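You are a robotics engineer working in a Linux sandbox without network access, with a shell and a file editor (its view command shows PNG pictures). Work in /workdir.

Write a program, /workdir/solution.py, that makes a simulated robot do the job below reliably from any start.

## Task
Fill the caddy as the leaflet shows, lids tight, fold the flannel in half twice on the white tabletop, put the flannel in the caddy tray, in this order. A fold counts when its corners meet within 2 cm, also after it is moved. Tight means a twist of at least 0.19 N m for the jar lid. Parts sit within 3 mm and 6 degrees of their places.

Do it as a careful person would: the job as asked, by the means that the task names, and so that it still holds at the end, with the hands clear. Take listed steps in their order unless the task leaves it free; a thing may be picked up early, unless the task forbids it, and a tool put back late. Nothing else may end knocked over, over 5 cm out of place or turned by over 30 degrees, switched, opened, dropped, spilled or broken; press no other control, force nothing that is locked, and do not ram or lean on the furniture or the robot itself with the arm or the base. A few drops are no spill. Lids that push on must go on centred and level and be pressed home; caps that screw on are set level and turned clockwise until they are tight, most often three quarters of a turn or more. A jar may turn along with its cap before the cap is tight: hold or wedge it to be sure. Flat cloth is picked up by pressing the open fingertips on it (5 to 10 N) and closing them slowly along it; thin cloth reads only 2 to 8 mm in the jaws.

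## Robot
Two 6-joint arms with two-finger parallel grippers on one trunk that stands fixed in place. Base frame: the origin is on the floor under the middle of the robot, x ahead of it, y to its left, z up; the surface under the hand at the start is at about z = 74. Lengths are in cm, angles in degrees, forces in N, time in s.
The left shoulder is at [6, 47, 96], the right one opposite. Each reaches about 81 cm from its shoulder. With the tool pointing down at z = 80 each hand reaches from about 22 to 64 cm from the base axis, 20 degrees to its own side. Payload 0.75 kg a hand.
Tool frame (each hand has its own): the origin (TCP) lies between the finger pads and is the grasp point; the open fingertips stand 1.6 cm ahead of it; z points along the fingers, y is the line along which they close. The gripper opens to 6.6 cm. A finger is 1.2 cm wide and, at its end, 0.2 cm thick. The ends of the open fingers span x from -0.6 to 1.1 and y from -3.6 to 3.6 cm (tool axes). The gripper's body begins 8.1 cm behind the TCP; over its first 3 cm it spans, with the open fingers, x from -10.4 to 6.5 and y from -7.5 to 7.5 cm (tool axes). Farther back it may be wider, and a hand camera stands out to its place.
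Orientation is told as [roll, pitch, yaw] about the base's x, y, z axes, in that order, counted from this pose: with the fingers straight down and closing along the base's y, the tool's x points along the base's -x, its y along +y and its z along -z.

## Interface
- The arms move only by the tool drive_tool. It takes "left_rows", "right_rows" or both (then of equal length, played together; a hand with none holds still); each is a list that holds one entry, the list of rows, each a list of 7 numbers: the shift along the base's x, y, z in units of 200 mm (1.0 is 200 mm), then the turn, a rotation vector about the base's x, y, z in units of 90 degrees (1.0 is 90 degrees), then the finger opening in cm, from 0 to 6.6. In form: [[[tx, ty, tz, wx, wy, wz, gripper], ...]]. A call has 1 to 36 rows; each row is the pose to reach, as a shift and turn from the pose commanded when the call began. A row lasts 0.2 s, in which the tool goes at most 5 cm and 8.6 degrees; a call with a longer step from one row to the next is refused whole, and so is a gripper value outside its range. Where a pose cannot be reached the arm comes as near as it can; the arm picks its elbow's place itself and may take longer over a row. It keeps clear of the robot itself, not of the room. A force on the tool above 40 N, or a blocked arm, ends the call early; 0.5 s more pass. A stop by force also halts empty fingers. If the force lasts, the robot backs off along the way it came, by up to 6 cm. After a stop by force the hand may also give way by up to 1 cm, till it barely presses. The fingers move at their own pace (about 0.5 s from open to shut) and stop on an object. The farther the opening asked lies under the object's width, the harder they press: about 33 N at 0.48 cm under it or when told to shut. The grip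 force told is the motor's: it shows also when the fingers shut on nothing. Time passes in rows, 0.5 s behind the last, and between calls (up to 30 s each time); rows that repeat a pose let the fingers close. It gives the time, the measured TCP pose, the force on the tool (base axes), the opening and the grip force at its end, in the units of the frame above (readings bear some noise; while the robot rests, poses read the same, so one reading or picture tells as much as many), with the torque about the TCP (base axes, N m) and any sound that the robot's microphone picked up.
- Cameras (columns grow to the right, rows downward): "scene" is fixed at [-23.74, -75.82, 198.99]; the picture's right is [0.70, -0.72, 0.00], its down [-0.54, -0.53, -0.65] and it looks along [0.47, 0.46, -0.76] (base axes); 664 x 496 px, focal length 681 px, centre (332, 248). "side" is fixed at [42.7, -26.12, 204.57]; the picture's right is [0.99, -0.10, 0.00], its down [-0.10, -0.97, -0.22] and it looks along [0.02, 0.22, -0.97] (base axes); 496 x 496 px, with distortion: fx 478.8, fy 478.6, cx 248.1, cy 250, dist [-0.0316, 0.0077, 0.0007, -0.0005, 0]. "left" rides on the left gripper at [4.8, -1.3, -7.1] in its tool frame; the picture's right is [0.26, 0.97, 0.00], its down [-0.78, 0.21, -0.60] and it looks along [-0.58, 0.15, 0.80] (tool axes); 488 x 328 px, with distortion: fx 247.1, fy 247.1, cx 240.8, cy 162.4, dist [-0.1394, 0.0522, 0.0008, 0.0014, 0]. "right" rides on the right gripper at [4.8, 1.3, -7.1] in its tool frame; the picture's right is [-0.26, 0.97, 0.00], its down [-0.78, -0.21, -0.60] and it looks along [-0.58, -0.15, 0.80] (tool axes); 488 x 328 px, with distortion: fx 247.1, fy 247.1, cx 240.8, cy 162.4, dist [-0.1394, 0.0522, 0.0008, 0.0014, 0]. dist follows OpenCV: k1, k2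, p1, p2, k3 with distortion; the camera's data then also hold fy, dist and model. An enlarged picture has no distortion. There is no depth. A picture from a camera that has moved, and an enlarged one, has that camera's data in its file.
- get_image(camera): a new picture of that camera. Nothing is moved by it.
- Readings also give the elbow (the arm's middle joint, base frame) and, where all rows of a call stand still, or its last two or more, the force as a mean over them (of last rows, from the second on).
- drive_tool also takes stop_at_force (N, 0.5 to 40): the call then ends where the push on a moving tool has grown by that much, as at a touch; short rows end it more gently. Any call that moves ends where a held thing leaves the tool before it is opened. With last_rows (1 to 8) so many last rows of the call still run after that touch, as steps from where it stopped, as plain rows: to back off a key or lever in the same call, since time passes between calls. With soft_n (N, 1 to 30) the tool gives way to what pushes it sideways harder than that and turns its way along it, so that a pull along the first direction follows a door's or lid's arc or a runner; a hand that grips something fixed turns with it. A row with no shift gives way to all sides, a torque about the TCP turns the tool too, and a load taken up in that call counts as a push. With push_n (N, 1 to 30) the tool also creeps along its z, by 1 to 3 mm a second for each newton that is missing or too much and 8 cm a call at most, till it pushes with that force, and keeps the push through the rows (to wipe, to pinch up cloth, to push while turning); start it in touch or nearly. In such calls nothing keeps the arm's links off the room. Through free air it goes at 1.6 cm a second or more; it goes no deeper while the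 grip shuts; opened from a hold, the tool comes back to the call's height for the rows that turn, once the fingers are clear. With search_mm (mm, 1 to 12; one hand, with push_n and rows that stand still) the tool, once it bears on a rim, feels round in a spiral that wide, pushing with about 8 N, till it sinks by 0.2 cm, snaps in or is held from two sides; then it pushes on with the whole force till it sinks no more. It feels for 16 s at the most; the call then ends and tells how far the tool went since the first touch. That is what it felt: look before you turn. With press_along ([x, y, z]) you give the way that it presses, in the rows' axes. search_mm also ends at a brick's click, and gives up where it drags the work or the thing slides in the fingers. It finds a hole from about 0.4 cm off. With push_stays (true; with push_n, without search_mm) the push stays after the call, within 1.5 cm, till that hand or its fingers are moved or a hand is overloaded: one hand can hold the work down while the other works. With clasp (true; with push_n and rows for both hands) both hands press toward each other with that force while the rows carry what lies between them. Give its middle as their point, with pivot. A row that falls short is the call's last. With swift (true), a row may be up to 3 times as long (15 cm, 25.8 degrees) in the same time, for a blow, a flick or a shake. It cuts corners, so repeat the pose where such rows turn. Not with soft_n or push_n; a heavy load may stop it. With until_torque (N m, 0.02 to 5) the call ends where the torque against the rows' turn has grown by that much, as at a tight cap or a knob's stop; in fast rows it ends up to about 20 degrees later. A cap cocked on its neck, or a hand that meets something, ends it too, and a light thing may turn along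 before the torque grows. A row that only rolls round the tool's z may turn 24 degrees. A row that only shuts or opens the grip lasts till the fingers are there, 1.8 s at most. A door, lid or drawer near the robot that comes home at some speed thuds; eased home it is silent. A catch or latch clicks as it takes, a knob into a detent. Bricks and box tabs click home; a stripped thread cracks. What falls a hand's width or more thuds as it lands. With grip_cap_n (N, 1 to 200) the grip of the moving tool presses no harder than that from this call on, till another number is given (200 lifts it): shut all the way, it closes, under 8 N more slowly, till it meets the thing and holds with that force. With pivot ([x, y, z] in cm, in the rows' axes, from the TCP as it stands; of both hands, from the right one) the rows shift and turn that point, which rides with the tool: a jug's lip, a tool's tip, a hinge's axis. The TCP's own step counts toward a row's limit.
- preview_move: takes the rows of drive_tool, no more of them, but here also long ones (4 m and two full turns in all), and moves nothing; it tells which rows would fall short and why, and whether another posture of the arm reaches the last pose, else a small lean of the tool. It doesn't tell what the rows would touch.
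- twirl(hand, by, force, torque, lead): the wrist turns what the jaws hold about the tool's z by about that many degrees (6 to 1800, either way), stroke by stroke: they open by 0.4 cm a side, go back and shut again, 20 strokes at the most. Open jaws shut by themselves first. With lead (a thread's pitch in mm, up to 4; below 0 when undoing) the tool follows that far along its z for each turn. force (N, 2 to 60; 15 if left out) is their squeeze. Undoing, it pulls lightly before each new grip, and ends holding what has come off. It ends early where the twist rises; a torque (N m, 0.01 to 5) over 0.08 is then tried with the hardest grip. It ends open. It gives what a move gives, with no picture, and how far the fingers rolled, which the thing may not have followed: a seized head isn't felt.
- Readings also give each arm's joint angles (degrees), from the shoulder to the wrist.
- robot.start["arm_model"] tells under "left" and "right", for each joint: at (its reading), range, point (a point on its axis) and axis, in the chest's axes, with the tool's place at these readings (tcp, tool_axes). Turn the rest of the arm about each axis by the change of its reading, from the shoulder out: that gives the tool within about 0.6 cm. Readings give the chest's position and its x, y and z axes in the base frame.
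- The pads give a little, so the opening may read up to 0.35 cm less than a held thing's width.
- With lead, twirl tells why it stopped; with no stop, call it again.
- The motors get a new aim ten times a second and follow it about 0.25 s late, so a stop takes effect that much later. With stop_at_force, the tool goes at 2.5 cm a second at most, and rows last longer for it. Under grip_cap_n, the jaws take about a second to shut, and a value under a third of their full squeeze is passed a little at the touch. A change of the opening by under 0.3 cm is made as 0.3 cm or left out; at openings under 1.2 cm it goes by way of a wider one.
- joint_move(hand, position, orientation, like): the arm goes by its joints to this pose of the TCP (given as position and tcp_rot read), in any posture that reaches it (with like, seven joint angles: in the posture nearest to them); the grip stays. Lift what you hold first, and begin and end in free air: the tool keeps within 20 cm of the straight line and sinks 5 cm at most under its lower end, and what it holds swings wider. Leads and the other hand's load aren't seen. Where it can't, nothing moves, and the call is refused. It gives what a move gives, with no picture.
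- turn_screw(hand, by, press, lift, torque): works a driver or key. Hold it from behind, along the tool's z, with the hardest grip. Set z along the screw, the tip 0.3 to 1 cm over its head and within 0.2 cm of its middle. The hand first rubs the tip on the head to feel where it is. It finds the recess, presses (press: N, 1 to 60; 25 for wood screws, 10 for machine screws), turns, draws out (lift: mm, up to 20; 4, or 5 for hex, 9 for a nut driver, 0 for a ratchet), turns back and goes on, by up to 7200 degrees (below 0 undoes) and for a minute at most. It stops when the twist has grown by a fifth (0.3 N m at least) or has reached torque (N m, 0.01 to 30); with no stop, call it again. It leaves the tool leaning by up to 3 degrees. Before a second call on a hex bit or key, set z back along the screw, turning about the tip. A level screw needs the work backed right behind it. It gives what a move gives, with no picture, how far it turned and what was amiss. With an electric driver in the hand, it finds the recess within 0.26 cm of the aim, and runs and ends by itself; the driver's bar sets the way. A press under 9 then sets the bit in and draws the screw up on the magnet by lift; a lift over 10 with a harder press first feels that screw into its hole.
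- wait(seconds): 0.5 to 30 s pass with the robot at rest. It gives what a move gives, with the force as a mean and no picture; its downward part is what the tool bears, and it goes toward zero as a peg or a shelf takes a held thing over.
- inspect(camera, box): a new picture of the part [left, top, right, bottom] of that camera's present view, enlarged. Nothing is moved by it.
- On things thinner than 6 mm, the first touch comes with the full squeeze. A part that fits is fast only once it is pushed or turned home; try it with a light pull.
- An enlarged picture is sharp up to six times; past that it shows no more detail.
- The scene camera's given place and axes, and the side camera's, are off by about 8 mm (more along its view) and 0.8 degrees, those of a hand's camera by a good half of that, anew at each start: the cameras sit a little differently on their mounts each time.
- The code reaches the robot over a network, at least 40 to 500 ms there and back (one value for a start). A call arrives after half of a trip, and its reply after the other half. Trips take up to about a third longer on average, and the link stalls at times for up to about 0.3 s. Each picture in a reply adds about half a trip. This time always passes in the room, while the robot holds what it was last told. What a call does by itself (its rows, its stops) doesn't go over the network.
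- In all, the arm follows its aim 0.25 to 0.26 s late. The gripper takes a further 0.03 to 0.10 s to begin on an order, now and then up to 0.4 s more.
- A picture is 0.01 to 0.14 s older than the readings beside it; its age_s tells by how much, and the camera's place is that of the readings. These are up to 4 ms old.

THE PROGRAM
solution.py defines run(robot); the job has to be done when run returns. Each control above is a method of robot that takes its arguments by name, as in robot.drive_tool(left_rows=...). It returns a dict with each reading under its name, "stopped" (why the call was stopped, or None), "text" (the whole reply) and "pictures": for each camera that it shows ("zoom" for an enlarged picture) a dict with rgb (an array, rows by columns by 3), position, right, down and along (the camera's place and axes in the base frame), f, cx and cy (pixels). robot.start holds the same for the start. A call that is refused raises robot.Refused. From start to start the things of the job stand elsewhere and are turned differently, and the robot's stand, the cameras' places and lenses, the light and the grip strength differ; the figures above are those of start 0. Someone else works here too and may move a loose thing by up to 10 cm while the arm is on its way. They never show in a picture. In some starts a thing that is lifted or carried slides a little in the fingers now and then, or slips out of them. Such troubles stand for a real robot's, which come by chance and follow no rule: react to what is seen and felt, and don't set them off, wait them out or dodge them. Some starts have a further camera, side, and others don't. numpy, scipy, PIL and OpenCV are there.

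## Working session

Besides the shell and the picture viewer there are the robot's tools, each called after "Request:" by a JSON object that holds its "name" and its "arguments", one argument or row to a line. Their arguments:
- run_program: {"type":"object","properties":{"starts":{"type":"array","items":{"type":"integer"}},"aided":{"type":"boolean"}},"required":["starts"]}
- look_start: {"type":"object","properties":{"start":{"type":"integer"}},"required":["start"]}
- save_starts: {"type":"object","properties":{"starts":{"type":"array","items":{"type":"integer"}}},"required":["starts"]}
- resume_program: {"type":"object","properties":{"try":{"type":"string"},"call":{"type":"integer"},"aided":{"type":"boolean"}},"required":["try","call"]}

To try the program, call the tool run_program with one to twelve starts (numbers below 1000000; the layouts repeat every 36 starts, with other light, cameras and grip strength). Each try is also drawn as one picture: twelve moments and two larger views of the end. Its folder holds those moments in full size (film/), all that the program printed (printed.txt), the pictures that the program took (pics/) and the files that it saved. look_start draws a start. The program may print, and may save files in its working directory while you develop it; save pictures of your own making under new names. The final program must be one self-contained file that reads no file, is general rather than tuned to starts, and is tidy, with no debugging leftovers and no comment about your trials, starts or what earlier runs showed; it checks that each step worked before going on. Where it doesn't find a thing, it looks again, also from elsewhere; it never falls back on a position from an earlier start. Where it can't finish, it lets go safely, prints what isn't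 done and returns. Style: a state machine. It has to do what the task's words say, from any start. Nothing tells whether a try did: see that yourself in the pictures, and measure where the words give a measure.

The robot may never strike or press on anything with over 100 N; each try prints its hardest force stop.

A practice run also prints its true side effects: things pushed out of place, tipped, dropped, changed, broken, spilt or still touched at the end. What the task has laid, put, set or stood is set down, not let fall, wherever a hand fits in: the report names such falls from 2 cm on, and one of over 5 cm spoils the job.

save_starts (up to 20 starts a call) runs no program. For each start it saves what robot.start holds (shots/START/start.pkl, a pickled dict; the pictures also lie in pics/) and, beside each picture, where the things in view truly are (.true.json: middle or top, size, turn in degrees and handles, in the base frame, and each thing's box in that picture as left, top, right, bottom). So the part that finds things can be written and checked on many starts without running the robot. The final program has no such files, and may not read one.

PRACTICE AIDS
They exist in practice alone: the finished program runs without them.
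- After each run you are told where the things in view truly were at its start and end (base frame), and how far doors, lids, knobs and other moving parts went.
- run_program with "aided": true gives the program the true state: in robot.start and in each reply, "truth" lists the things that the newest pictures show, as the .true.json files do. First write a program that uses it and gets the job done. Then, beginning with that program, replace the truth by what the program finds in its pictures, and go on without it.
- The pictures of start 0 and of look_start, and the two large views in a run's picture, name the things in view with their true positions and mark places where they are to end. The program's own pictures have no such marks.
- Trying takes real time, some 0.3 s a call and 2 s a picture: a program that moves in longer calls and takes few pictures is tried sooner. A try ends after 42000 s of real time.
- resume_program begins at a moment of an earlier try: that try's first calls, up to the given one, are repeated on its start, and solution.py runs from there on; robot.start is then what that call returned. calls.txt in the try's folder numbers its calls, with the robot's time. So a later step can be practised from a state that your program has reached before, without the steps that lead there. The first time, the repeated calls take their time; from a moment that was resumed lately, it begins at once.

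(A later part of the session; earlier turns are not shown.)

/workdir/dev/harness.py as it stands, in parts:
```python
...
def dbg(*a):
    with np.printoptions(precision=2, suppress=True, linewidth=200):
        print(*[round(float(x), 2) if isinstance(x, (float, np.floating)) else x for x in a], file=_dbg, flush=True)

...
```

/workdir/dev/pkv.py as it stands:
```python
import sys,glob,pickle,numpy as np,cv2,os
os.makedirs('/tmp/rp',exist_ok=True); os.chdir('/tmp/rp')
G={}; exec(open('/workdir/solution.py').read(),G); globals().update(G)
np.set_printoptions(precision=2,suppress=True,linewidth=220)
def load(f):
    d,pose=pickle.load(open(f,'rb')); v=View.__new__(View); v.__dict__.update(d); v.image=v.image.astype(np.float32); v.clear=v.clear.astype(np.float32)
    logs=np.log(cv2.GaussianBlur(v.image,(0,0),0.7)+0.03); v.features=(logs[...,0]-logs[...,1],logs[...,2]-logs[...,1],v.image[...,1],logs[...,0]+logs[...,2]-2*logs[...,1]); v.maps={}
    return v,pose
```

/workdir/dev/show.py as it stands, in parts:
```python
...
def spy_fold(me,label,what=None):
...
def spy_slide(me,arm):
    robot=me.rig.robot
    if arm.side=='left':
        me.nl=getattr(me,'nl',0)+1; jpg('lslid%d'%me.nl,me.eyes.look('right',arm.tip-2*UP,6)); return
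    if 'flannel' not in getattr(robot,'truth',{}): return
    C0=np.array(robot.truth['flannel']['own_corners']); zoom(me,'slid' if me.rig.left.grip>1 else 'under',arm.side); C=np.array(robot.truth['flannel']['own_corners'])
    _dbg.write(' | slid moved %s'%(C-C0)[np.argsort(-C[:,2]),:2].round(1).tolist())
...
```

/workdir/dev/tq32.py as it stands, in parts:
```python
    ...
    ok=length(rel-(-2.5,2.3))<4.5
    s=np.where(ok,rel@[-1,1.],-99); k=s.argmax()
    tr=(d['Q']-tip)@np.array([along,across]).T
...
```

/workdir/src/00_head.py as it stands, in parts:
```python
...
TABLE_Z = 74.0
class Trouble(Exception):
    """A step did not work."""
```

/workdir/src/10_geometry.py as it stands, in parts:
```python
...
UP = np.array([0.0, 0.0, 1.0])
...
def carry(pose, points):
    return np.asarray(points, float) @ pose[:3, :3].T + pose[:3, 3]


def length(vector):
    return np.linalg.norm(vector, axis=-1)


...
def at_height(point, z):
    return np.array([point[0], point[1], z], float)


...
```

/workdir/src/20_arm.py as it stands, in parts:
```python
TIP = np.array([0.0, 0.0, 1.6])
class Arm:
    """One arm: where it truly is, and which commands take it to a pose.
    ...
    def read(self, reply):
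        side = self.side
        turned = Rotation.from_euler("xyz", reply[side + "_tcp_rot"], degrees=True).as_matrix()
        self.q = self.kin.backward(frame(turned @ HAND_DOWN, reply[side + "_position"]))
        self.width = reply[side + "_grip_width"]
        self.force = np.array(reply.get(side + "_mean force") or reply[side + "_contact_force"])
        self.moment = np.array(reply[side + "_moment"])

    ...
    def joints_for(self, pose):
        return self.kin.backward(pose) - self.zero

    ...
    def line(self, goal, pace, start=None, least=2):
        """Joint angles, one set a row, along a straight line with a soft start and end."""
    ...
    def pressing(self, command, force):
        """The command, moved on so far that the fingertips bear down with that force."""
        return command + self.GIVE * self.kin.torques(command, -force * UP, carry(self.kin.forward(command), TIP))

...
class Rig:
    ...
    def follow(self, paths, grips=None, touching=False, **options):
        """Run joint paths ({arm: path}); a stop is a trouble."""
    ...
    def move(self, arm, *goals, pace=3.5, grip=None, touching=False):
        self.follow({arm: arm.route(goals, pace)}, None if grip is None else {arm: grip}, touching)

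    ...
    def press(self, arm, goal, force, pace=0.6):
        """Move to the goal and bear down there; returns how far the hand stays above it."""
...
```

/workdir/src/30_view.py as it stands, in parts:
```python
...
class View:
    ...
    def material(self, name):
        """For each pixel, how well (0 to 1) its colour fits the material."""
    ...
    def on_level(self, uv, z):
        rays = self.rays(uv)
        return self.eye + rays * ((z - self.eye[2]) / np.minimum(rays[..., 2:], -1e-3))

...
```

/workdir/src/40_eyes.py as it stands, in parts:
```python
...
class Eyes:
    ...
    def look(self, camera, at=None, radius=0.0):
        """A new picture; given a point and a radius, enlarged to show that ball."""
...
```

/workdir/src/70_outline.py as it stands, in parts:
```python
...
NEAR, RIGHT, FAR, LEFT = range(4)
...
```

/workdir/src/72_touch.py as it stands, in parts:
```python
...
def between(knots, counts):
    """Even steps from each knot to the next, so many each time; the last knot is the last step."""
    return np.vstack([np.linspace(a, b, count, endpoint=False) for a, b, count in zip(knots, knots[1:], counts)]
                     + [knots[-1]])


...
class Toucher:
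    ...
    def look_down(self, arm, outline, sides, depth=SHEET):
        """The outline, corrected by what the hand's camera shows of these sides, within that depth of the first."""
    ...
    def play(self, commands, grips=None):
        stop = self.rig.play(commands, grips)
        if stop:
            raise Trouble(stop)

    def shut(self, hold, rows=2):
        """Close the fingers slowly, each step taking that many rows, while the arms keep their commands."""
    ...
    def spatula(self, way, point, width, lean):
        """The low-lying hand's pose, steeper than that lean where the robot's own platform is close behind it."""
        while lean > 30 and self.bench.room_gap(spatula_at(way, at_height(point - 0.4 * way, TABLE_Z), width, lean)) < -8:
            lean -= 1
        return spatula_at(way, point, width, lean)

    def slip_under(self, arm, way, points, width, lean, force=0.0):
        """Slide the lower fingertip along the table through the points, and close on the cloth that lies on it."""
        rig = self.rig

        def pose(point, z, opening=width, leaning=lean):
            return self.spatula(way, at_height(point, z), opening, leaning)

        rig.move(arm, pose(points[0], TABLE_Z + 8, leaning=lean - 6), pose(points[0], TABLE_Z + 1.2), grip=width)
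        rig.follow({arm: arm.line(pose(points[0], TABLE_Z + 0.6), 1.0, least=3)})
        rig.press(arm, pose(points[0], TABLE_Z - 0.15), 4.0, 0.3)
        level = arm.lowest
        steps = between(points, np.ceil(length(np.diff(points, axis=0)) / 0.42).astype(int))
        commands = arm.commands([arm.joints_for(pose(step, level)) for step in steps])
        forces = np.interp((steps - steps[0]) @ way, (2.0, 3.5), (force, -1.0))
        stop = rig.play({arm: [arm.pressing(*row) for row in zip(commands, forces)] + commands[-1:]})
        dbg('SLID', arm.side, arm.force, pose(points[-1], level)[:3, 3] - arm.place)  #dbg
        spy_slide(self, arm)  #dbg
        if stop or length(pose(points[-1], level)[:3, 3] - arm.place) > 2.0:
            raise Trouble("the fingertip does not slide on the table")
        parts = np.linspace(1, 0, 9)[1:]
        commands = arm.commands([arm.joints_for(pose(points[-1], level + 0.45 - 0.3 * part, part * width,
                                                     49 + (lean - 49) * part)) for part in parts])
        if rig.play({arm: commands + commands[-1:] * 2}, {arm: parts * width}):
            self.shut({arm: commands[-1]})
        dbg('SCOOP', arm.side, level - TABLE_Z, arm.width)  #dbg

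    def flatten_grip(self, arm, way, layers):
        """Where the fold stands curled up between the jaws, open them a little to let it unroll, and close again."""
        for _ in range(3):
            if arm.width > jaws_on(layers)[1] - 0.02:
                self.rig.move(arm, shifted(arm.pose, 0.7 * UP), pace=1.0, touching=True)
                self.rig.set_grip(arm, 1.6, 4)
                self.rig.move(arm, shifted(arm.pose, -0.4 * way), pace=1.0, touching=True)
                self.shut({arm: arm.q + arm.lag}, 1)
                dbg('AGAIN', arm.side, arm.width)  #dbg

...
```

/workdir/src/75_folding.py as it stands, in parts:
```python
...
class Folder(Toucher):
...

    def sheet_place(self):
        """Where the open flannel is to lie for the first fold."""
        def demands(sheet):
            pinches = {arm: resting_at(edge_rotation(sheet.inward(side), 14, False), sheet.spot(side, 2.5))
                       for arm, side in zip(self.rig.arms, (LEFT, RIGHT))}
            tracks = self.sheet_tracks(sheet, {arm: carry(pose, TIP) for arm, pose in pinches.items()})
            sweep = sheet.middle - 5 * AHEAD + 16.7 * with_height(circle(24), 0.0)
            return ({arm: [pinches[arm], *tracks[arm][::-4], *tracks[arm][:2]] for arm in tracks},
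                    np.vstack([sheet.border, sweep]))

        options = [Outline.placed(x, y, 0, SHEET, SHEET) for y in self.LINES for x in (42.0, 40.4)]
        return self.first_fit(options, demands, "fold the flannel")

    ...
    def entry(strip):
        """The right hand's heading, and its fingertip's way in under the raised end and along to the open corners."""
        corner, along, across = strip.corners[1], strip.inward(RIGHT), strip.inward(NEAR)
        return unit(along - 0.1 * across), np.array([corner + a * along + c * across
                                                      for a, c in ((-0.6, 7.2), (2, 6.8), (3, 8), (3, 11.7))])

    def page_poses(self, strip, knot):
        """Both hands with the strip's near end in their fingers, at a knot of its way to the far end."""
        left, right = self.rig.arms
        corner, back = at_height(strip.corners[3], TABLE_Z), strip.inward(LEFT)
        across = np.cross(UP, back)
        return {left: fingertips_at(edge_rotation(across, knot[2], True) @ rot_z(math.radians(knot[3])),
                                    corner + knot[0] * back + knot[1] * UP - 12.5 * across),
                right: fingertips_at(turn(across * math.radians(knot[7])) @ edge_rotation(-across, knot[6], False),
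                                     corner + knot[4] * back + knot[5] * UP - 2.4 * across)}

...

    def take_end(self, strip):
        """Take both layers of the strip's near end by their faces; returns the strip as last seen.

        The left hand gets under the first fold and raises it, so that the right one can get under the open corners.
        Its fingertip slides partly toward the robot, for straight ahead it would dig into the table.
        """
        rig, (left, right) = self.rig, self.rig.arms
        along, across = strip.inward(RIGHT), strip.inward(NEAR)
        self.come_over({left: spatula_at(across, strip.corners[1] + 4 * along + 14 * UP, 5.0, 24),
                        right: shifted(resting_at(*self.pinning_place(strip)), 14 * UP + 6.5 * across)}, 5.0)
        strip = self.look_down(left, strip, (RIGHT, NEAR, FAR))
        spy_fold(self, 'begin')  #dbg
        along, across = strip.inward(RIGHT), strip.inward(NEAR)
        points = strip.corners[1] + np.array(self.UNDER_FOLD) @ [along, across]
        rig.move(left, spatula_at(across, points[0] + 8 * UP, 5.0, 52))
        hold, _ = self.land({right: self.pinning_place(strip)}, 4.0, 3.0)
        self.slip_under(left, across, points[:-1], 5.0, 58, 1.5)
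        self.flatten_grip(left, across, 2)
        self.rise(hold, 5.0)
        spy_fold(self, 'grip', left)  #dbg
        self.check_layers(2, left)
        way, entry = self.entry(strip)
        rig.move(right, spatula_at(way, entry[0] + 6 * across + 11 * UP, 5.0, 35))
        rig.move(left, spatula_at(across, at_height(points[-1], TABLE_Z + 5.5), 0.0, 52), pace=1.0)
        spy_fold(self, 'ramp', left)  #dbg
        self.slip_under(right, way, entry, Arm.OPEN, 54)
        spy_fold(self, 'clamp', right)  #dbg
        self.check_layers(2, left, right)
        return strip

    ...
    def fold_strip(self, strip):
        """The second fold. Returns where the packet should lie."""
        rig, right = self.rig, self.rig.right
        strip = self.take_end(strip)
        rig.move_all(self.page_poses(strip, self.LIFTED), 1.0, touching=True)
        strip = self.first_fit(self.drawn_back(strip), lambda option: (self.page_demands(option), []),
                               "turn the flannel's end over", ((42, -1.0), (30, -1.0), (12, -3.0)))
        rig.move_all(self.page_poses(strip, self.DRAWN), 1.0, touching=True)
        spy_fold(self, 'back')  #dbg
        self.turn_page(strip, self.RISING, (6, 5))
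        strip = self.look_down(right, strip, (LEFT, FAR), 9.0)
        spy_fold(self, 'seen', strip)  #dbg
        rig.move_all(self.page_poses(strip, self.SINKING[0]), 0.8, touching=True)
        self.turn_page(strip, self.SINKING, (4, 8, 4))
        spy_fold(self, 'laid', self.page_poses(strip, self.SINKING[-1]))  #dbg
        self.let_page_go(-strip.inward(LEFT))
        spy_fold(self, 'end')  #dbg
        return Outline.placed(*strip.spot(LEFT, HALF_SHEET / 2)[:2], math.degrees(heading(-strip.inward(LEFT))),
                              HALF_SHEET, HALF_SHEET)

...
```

View /workdir/view/m.png

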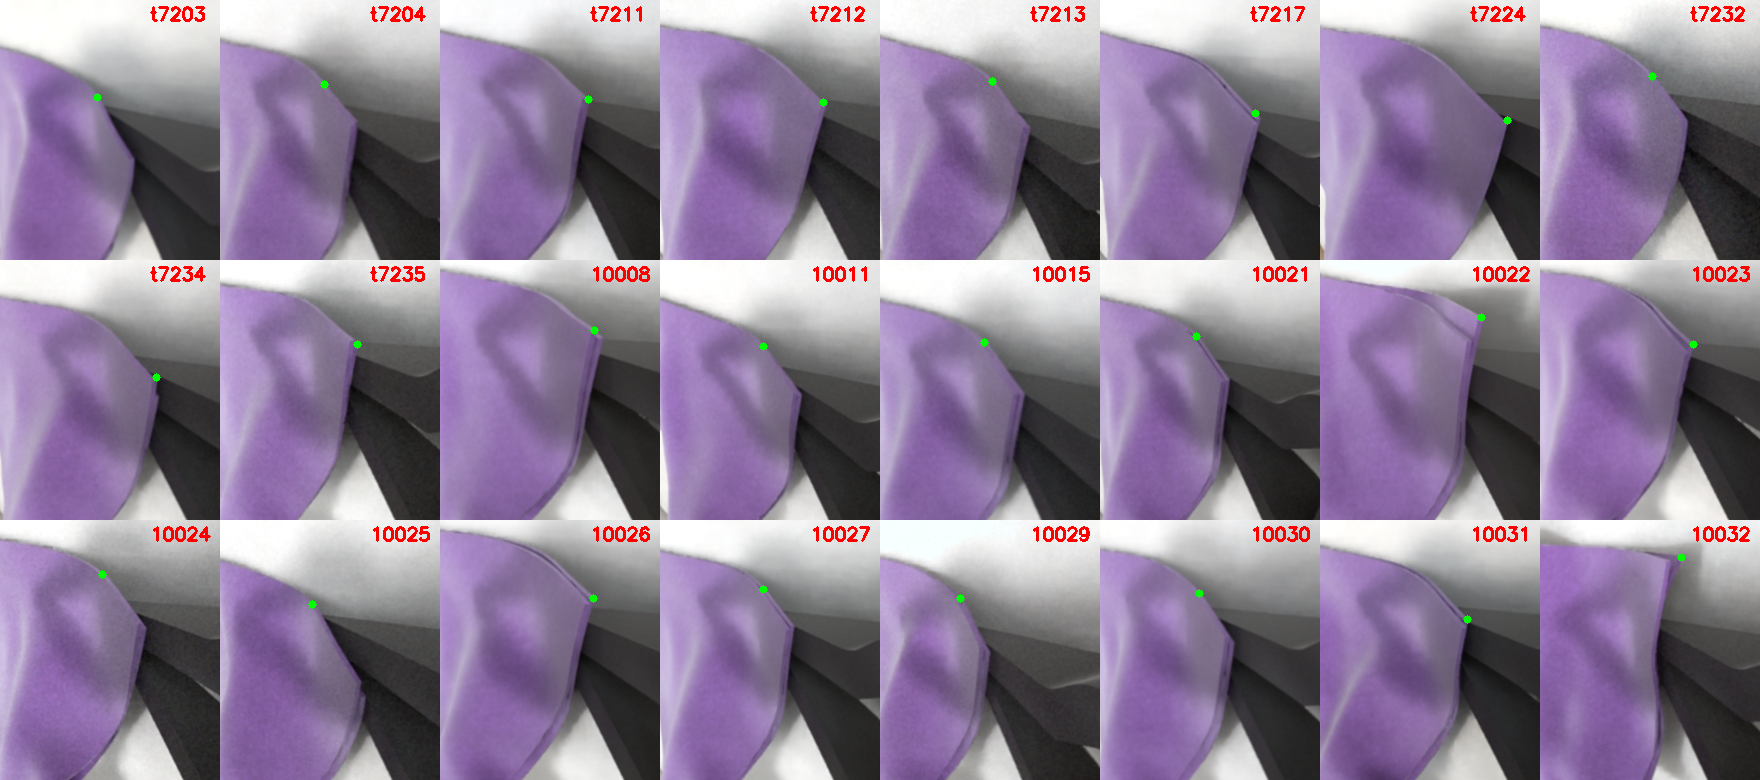

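```bash
cd /workdir && sed -i 's/rel@\[-1,1\.\]/rel@[-1,float(sys.argv[1])]/' dev/tq32.py && for w in 0.2 0.3 0.5; do python3 dev/tq32.py $w | tail -2; done; python3 dev/tq32.py 0.4 | cut -c1-120
```

```text
4 [-0.36  0.67 -0.36] 0.33134545811797494
6 [ 1.09  0.38 -0.65] 0.20126739551142142
4 [-0.35  0.68 -0.33] 0.3318601184860946
6 [ 1.14  0.4  -0.53] 0.19689055307974393
4 [-1.13  0.48 -2.53] 0.34959086412206625
6 [ 0.21  0.2  -3.19] 0.26237714246570715
t7203 seen [-2.98  0.7 ] true [-2.61  1.13] 2.3 qc [ 1.13 -0.06 -3.42] QE 0.0 1.2 err -0.5 0.2 eye [-6.5   4.69  6.55]
t7204 seen [-3.05  1.26] true [-3.07  1.65] 2.45 qc [ 1.91  0.3  -3.53] QE -0.5 0.2 err -0.4 0.5 eye [-6.5   4.26  6.5 ]
t7211 seen [-2.91  1.78] true [-3.11  1.96] 2.1 qc [ 1.86  0.65 -3.39] QE -0.8 0.2 err 0.4 0.5 eye [-6.41  4.54  7.07]
t7212 seen [-3.23  1.75] true [-2.89  1.66] 2.05 qc [ 1.65  0.12 -3.56] QE -1.0 0.1 err -0.1 -0.0 eye [-5.81  4.13  6.64
t7213 seen [-3.26  1.52] true [-3.22  1.97] 2.3 qc [ 2.2   0.37 -3.68] QE -0.1 0.5 err -0.1 -0.1 eye [-6.74  5.08  7.23]
t7217 seen [-3.29  1.5 ] true [-3.16  2.14] 2.5 qc [ 2.47  0.15 -3.73] QE 0.9 1.1 err -1.0 -0.1 eye [-6.59  4.79  7.34]
t7224 seen [-3.27  1.16] true [-3.29  1.7 ] 2.45 qc [ 1.94  0.29 -3.73] QE 0.2 0.8 err -0.0 0.8 eye [-5.54  3.95  6.63]
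t7232 seen [-3.14  1.63] true [-2.54  2.05] 2.2 qc [ 2.02 -0.21 -3.49] QE 0.2 0.7 err 0.1 -0.2 eye [-6.05  4.16  6.56]
t7234 seen [-3.12  1.35] true [-2.83  1.31] 2.4 qc [ 1.55 -0.04 -3.63] QE 0.1 0.6 err 0.3 -0.3 eye [-6.06  4.3   7.03]
t7235 seen [-3.12  1.56] true [-2.95  1.85] 2.2 qc [ 1.88  0.23 -3.38] QE -0.7 0.3 err 0.2 0.4 eye [-6.61  3.73  6.85]
10008 seen [-3.34  1.72] true [-3.14  2.06] 2.15 qc [ 2.12  0.25 -3.65] QE -0.7 0.5 err 0.2 -0.2 eye [-6.1   3.66  6.78]
10011 seen [-3.17  1.23] true [-2.74  1.93] 2.4 qc [ 1.86 -0.12 -3.42] QE -0.2 1.3 err -0.4 0.3 eye [-6.73  4.86  7.  ]
10015 seen [-3.26  1.54] true [-2.76  1.44] 2.2 qc [ 1.66  0.1  -3.64] QE -0.5 0.2 err 0.3 0.1 eye [-5.96  4.37  6.27]
10021 seen [-3.12  1.21] true [-3.08  1.81] 2.4 qc [ 2.03  0.32 -3.53] QE -0.4 0.9 err -0.1 -0.0 eye [-7.17  4.65  7.13]
10022 seen [-3.44  2.5 ] true [-3.03  2.63] 2.2 qc [ 2.48  0.13 -3.73] QE 0.2 0.4 err -0.8 0.2 eye [-6.14  4.05  6.73]
10023 seen [-3.25  1.78] true [-3.07  2.04] 2.25 qc [ 2.15  0.2  -3.48] QE -0.5 0.4 err -0.1 0.1 eye [-6.27  3.97  6.88]
10024 seen [-3.32  1.21] true [-2.92  1.52] 2.4 qc [ 1.57 -0.08 -3.69] QE -0.5 0.3 err 0.3 0.2 eye [-6.51  3.84  6.93]
10025 seen [-2.78  0.26] true [-2.79  0.67] 2.3 qc [ 0.7   0.14 -3.38] QE 0.4 2.2 err -0.6 -0.5 eye [-5.9   4.06  6.36]
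10026 seen [-3.24  2.07] true [-2.83  1.85] 2.0 qc [ 1.64  0.18 -3.66] QE -0.2 0.5 err -0.1 -0.1 eye [-6.02  3.9   6.55]
10027 seen [-3.03  1.18] true [-3.17  1.35] 2.35 qc [ 1.64  0.37 -3.58] QE -0.3 1.2 err 0.3 0.7 eye [-6.96  4.26  7.25]
10029 seen [-3.05  1.37] true [-2.93  1.01] 2.05 qc [ 1.04  0.51 -3.79] QE -0.2 0.9 err 0.0 -0.5 eye [-6.9  4.5  6.2]
10030 seen [-3.48  1.17] true [-2.99  0.93] 2.35 qc [ 1.02 -0.05 -3.97] QE -0.6 0.6 err -0.4 -0.2 eye [-6.73  3.94  6.65
10031 seen [-3.04  1.41] true [-2.93  1.33] 2.15 qc [ 1.28  0.19 -3.42] QE -0.4 1.1 err -0.5 -0.0 eye [-6.35  4.03  7.  
10032 seen [-3.28  3.21] true [-2.58  3.17] 1.25 qc [ 3.18  0.76 -2.36] QE None err None eye [-6.69  4.36  6.76]
[-3.17  1.5  -2.94  1.71  1.79  0.2  -3.54] [0.16 0.55 0.2  0.53 0.53 0.23 0.29]
[[ 1.   -0.5   0.19 -0.45 -0.46  0.19  0.26]
 [-0.5   1.    0.11  0.86  0.78  0.43  0.46]
 [ 0.19  0.11  1.   -0.01 -0.14 -0.34  0.49]
 [-0.45  0.86 -0.01  1.    0.96  0.34  0.5 ]
 [-0.46  0.78 -0.14  0.96  1.    0.37  0.45]
 [ 0.19  0.43 -0.34  0.34  0.37  1.    0.45]
 [ 0.26  0.46  0.49  0.5   0.45  0.45  1.  ]]
4 [-0.31  0.69 -0.22] 0.33006527751990006
6 [ 1.16  0.41 -0.47] 0.19601216958075618
```

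View /workdir/view/m.png

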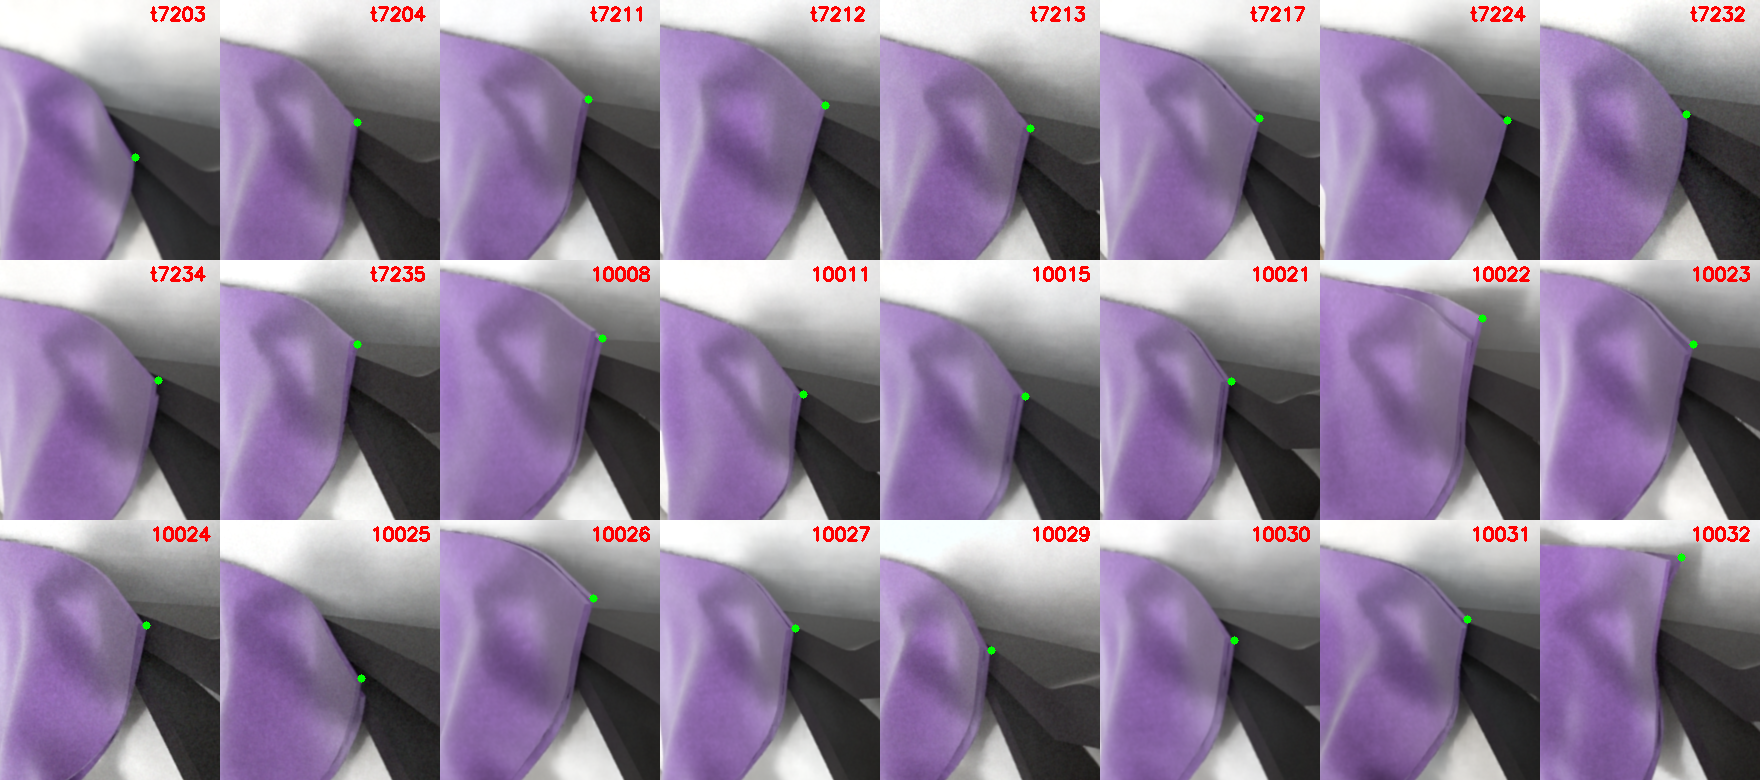

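```bash
cd /workdir && python3 - <<'E'
import re
p='src/72_touch.py'; s=open(p).read()
a=s.index('    def slip_under('); b=s.index('    def flatten_grip(')
s=s[:a]+'''    def slip_under(self, arm, way, points, width, lean, force=0.0, onward=()):
        """Slide the lower fingertip along the table through the points, and close on the cloth that lies on it.

        Before it closes it slides on by each of the onward steps; they may be made up one by one.
        """
        rig = self.rig

        def pose(point, z, opening=width, leaning=lean):
            return self.spatula(way, at_height(point, z), opening, leaning)

        def slide(knots):
            steps = between(knots, np.ceil(length(np.diff(knots, axis=0)) / 0.42).astype(int))
            rows = arm.commands([arm.joints_for(pose(step, level)) for step in steps])
            forces = np.interp((steps - points[0]) @ way, (2.0, 3.5), (force, -1.0))
            stop = rig.play({arm: [arm.pressing(*row) for row in zip(rows, forces)] + rows[-1:]})
            dbg('SLID', arm.side, arm.force, pose(knots[-1], level)[:3, 3] - arm.place)  #dbg
            if stop or length(pose(knots[-1], level)[:3, 3] - arm.place) > 2.0:
                raise Trouble("the fingertip does not slide on the table")
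            return knots[-1]

        rig.move(arm, pose(points[0], TABLE_Z + 8, leaning=lean - 6), pose(points[0], TABLE_Z + 1.2), grip=width)
        rig.follow({arm: arm.line(pose(points[0], TABLE_Z + 0.6), 1.0, least=3)})
        rig.press(arm, pose(points[0], TABLE_Z - 0.15), 4.0, 0.3)
        level = arm.lowest
        end = slide(points)
        for step in onward:
            end = slide([end, end + step])
        spy_slide(self, arm)  #dbg
        parts = np.linspace(1, 0, 9)[1:]
        commands = arm.commands([arm.joints_for(pose(end, level + 0.45 - 0.3 * part, part * width,
                                                     49 + (lean - 49) * part)) for part in parts])
        if rig.play({arm: commands + commands[-1:] * 2}, {arm: parts * width}):
            self.shut({arm: commands[-1]})
        dbg('SCOOP', arm.side, level - TABLE_Z, arm.width)  #dbg

'''+s[b:]
open(p,'w').write(s)
p='src/75_folding.py'; s=open(p).read()
s=s.replace('(3, 8), (3, 11.7))])','(3, 8), (3, 10.5))])')
s=s.replace('knot[1] * UP - 12.5 * across','knot[1] * UP - self.insets[0] * across').replace('knot[5] * UP - 2.4 * across','knot[5] * UP - self.insets[1] * across')
s=s.replace('''
    def sheet_place(self):''','''    # How far the open corners are to stand out beside the right fingertip, and how far from the strip's open side
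    # the left and the right fingertips are when the end is laid down.
    OVERHANG = 1.7
    insets = (12.1, 2.1)

    def sheet_place(self):''',1)
s=s.replace('''    def take_end(self, strip):''','''    def steps_to_corner(self, along, across):
        """The steps that take the right fingertip, under the strip's end, up to the open corners that it sees."""
        arm = self.rig.right
        for _ in range(3):
            view = self.eyes.look(arm.side)
            cloth = cv2.morphologyEx(np.uint8(view.material("purple") > 0.5), cv2.MORPH_OPEN, np.ones((3, 3), np.uint8))
            tip = min((carry(arm.pose, TIP + (0, side * arm.width / 2, 0)) for side in (-1, 1)), key=lambda p: p[2])
            places = (view.on_level(np.argwhere(cloth)[:, ::-1], TABLE_Z + 2.3) - tip) @ np.array([-along, across]).T
            places = places[length(places - 2.5) < 4.5]
            if not len(places):
                raise Trouble("the flannel's corners are not on the finger")
            overhang = places[(places @ (1.0, 0.35)).argmax(), 1]
            dbg('CORNER', places[(places @ (1.0, 0.35)).argmax()])  #dbg
            if overhang < self.OVERHANG + 0.3:
                break
            yield min(overhang - self.OVERHANG, 1.3) * across
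        inset = np.clip(overhang, 0.0, self.OVERHANG + 0.3) + 0.4
        self.insets = (inset + length(self.rig.left.tip - tip) + 0.1, inset)

    def take_end(self, strip):''',1)
s=s.replace('self.slip_under(right, way, entry, Arm.OPEN, 54)','self.slip_under(right, way, entry, Arm.OPEN, 54, onward=self.steps_to_corner(along, across))')
s=s.replace("        spy_fold(self, 'clamp', right)  #dbg\n","        spy_fold(self, 'clamp', right)  #dbg\n        dbg('INSETS', *self.insets)  #dbg\n")
s=s.replace('self.look_down(right, strip, (LEFT, FAR), 9.0)','self.look_down(right, strip, (LEFT,), 9.0)')
open(p,'w').write(s)
E
grep -h "DOWN right" runs/161_*/debug.txt | head -40; cat dev/c2.sh; grep -n "def spy_slide" -A12 dev/*.py | head -30; grep -n "def spy_fold" -A30 dev/show.py dev/harness.py | head -60
```

```text
DOWN right [0.5  0.44 0.5  0.  ] [0.01 0.84 0.21 0.24]
 | clamp 0.24 Q-tip -2.5 -2.0 2.1 d 0.0 -0.1 0.2 | back E 51.3 -4.3DOWN right [0.   0.   0.31 1.  ] [0.69 0.   0.52 1.99]
DOWN right [0.62 0.   0.94 0.62] [0.46 0.23 0.01 0.33]
DOWN right [0.44 0.31 0.5  0.  ] [0.46 0.83 0.18 0.51]
 | clamp 0.24 Q-tip -2.0 -2.6 2.3 d 0.2 0.3 0.5 | back E 46.7 3.9DOWN right [0.12 0.   0.31 1.  ] [2.99 2.06 2.4  2.91]
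DOWN right [0.56 0.   0.88 0.38] [3.13 0.56 0.2  1.43]
DOWN right [0.44 0.38 0.44 0.  ] [0.7  0.73 0.45 0.56]
 | clamp 0.26 Q-tip -2.4 -2.2 2.1 d 0.0 -0.1 0.2 | back E 51.1 -4.7DOWN right [0.   0.   0.31 1.  ] [2.07 1.69 0.6  2.05]
DOWN right [0.5  0.   0.81 0.69] [0.32 0.14 0.07 0.33]
DOWN right [0.44 0.31 0.44 0.06] [0.47 0.85 0.48 0.85]
 | clamp 0.26 Q-tip -3.1 -1.8 2.5 d 0.0 -0.4 0.2 | back E 50.5 -5.7DOWN right [0.   0.   0.31 1.  ] [2.66 2.37 0.04 1.37]
DOWN right [0.5  0.   0.81 0.69] [0.19 0.34 0.18 0.36]
DOWN right [0.5  0.38 0.5  0.  ] [0.14 0.68 0.11 0.21]
 | clamp 0.22 Q-tip -1.9 -0.1 2.1 d 0.1 -0.6 0.2 | back E 50.2 -4.5DOWN right [0.   0.   0.31 1.  ] [0.59 0.   0.47 2.49]
DOWN right [0.62 0.   0.88 0.62] [0.38 0.29 0.24 0.38]
DOWN right [0.44 0.31 0.5  0.31] [0.39 0.62 0.11 0.46]
 | clamp 0.27 Q-tip -2.6 -1.9 2.3 d 0.0 0.0 0.2 | back E 51.2 -5.6DOWN right [0.   0.   0.31 1.  ] [0.91 0.   0.11 1.56]
DOWN right [0.5  0.   0.88 0.69] [0.34 0.24 0.02 0.24]
DOWN right [0.44 0.44 0.5  0.  ] [0.41 0.79 0.3  0.15]
 | clamp 0.25 Q-tip -2.7 -2.4 2.1 d 0.0 0.0 0.2 | back E 51.1 -3.7DOWN right [0.   0.   0.31 1.  ] [0.74 0.   0.03 2.2 ]
DOWN right [0.56 0.   0.88 0.69] [0.77 0.09 0.25 0.25]
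DOWN right [0.56 0.44 0.5  0.62] [0.23 0.16 0.92 0.23]
 | clamp 0.24 Q-tip -2.4 -1.2 2.2 d 0.0 -0.4 0.3 | back E 51.3 -2.4DOWN right [0.   0.   0.38 1.  ] [0.59 0.   0.24 2.14]
DOWN right [0.69 0.   0.94 0.56] [0.36 0.11 0.56 0.41]
DOWN right [0.44 0.38 0.44 0.69] [0.7  0.6  0.19 0.89]
 | clamp 0.25 Q-tip -2.7 -1.3 2.6 d 0.0 0.3 -0.2 | back E 50.9 -1.9DOWN right [0.   0.   0.31 1.  ] [2.73 2.3  0.26 1.33]
DOWN right [0.56 0.   0.88 0.62] [0.35 0.51 0.4  0.53]
DOWN right [0.44 0.31 0.5  0.38] [0.15 0.74 0.29 0.36]
 | clamp 0.24 Q-tip -2.1 -1.6 2.0 d 0.0 0.0 0.2 | back E 51.6 -1.4DOWN right [0.   0.   0.31 1.  ] [2.49 1.97 0.44 3.71]
DOWN right [0.56 0.   0.81 0.69] [0.39 0.5  0.02 0.66]
DOWN right [0.5  0.44 0.5  0.  ] [0.17 0.66 0.32 0.06]
 | clamp 0.22 Q-tip -1.7 -4.1 0.9 d 0.0 0.0 0.6 | back E 47.2 7.7DOWN right [0.  0.  0.  0.5] [1.68 0.98 0.   1.95]
#!/bin/bash
# compact cloth results of a run
cd /workdir; for d in runs/$1*; do echo -n "${d#runs/*start}: "; tr '\n' ' ' < $d/debug.txt | grep -oE "gaps \[[^]]*\]|grip [0-9.]+ Q|clamp [0-9.]+ Q-tip( [-0-9.]+){3}|seen err( [-0-9.]+){2}|Q-tip( [-0-9.]+){3} Emoved( [-0-9.]+){2}|end SPREAD [0-9.]+ Q-E( [-0-9.]+){3}|scoop [0-9.]+|AGAIN|true( [0-9]+\.[0-9]){4}|TRAY [^|]*|tray SPREAD [0-9.]+|TROUBLE [0-9]+" | awk '/gaps/{g=$0;next} {if(g)printf "%s|",g; g=""; printf "%s|",$0}' | sed 's/SPREAD //g; s/  */ /g'; echo; done
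dev/show.py:66:def spy_slide(me,arm):
dev/show.py-67-    robot=me.rig.robot
dev/show.py-68-    if arm.side=='left':
dev/show.py-69-        me.nl=getattr(me,'nl',0)+1; jpg('lslid%d'%me.nl,me.eyes.look('right',arm.tip-2*UP,6)); return
dev/show.py-70-    if 'flannel' not in getattr(robot,'truth',{}): return
dev/show.py-71-    C0=np.array(robot.truth['flannel']['own_corners']); zoom(me,'slid' if me.rig.left.grip>1 else 'under',arm.side); C=np.array(robot.truth['flannel']['own_corners'])
dev/show.py-72-    _dbg.write(' | slid moved %s'%(C-C0)[np.argsort(-C[:,2]),:2].round(1).tolist())
dev/show.py-73-def spy_strip(me,arm):
dev/show.py-74-    jpg('strip',me.eyes.look(arm.side)); T=getattr(me.rig.robot,'truth',{})
dev/show.py-75-    dbg('STRIP',arm.force,arm.place,T.get('flannel',{}).get('own_corners'))
dev/show.py:37:def spy_fold(me,label,what=None):
dev/show.py-38-    robot=me.rig.robot; L,R=me.rig.arms
dev/show.py-39-    if 'flannel' not in getattr(robot,'truth',{}): return
dev/show.py-40-    if isinstance(what,Arm): zoom(me,label,what.side)
dev/show.py-41-    elif label in('back','laid','end','hang','tray'): zoom(me,label,at=R.tip*[1,1,0]+[{'back':10}.get(label,-5),6*(label!='tray'),75],r=17)
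dev/show.py-42-    elif label in('L','R','mid'): me.eyes.look('right')
dev/show.py-43-    C=np.array(robot.truth['flannel']['own_corners']); f=lambda v:' '.join('%.1f'%x for x in v)
dev/show.py-44-    if label=='begin':
dev/show.py-45-        i=np.argsort(C[:,0]); me._o=[*sorted(i[:2],key=lambda k:-C[k,2]),*sorted(i[2:],key=lambda k:-C[k,2])]; me._T=C[me._o]; _dbg.write('\nF2'); return
dev/show.py-46-    C=C[me._o]; Q,E=C[:2].mean(0),C[2:].mean(0)
dev/show.py-47-    if label in('grip','ramp'): s='%.2f Q %s'%(L.width,f((Q-me._T[:2].mean(0))[:2]))
dev/show.py-48-    elif label=='clamp': s='%.2f Q-tip %s d %s'%(R.width,f(Q-R.tip),f(C[0]-C[1]))
dev/show.py-49-    elif label=='back': s='E %s'%f(E[:2])
dev/show.py-50-    elif label=='seen': s='err %s yaw %.0f'%(f((what.corners[3]-E)[:2]),math.degrees(heading(-what.inward(LEFT)))); me._E=E
dev/show.py-51-    elif label in('laid','mid'): s='Q-tip %s Emoved %s missL %s missR %s'%(f(Q-R.tip),f((E-me._E)[:2]),*(f(a.tip-carry(what[a],TIP)) for a in (L,R))); me._R=R.tip
dev/show.py-52-    elif label in 'LR': s='Q-E %s Em %s Rm %s'%(f(Q-E),f((E-me._E)[:2]),f(R.tip-me._R))
dev/show.py-53-    else: s='SPREAD %.2f Q-E %s Emoved %s'%(length(C[:,None]-C).max(),f(Q-E),f((E-me._E)[:2]))
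dev/show.py-54-    _dbg.write(' | %s %s'%(label,s)+'\n'*(label=='end')); _dbg.flush()
dev/show.py-55-def spy_stow(me,label,what):
dev/show.py-56-    robot=me.rig.robot; R=me.rig.right
dev/show.py-57-    if 'flannel' not in getattr(robot,'truth',{}): return
dev/show.py-58-    zoom(me,label,'right') if label=='scoop' else zoom(me,label,at=R.tip*[1,1,0]+[0,0,78],r=18)
dev/show.py-59-    C=np.array(robot.truth['flannel']['own_corners']); f=lambda v:' '.join('%.1f'%x for x in v)
dev/show.py-60-    if label=='scoop': me._u=np.argsort(-C[:,2])
dev/show.py-61-    C=C[me._u]
dev/show.py-62-    if label=='scoop': s='%.2f pushed %s'%(R.width,f((C-what.spot(FAR,0))@what.inward(NEAR)))
dev/show.py-63-    elif label=='hang': s='%.1f true %s'%(what,f(R.tip[2]-C[:,2]))
dev/show.py-64-    else: c=robot.truth['caddy']; P=table_pose(*c['centre'][:2],c['yaw']); D=C-carry(P,[*TRAY_MIDDLE,0]); s='SPREAD %.2f along %s side %s z %.1f'%(length(C[:,None]-C).max(),f(-D@what),f(D@np.cross(UP,what)),C[:,2].max()-74)
dev/show.py-65-    _dbg.write(' | %s %s'%(label,s)+'\n'*(label=='tray')); _dbg.flush()
dev/show.py-66-def spy_slide(me,arm):
dev/show.py-67-    robot=me.rig.robot
```

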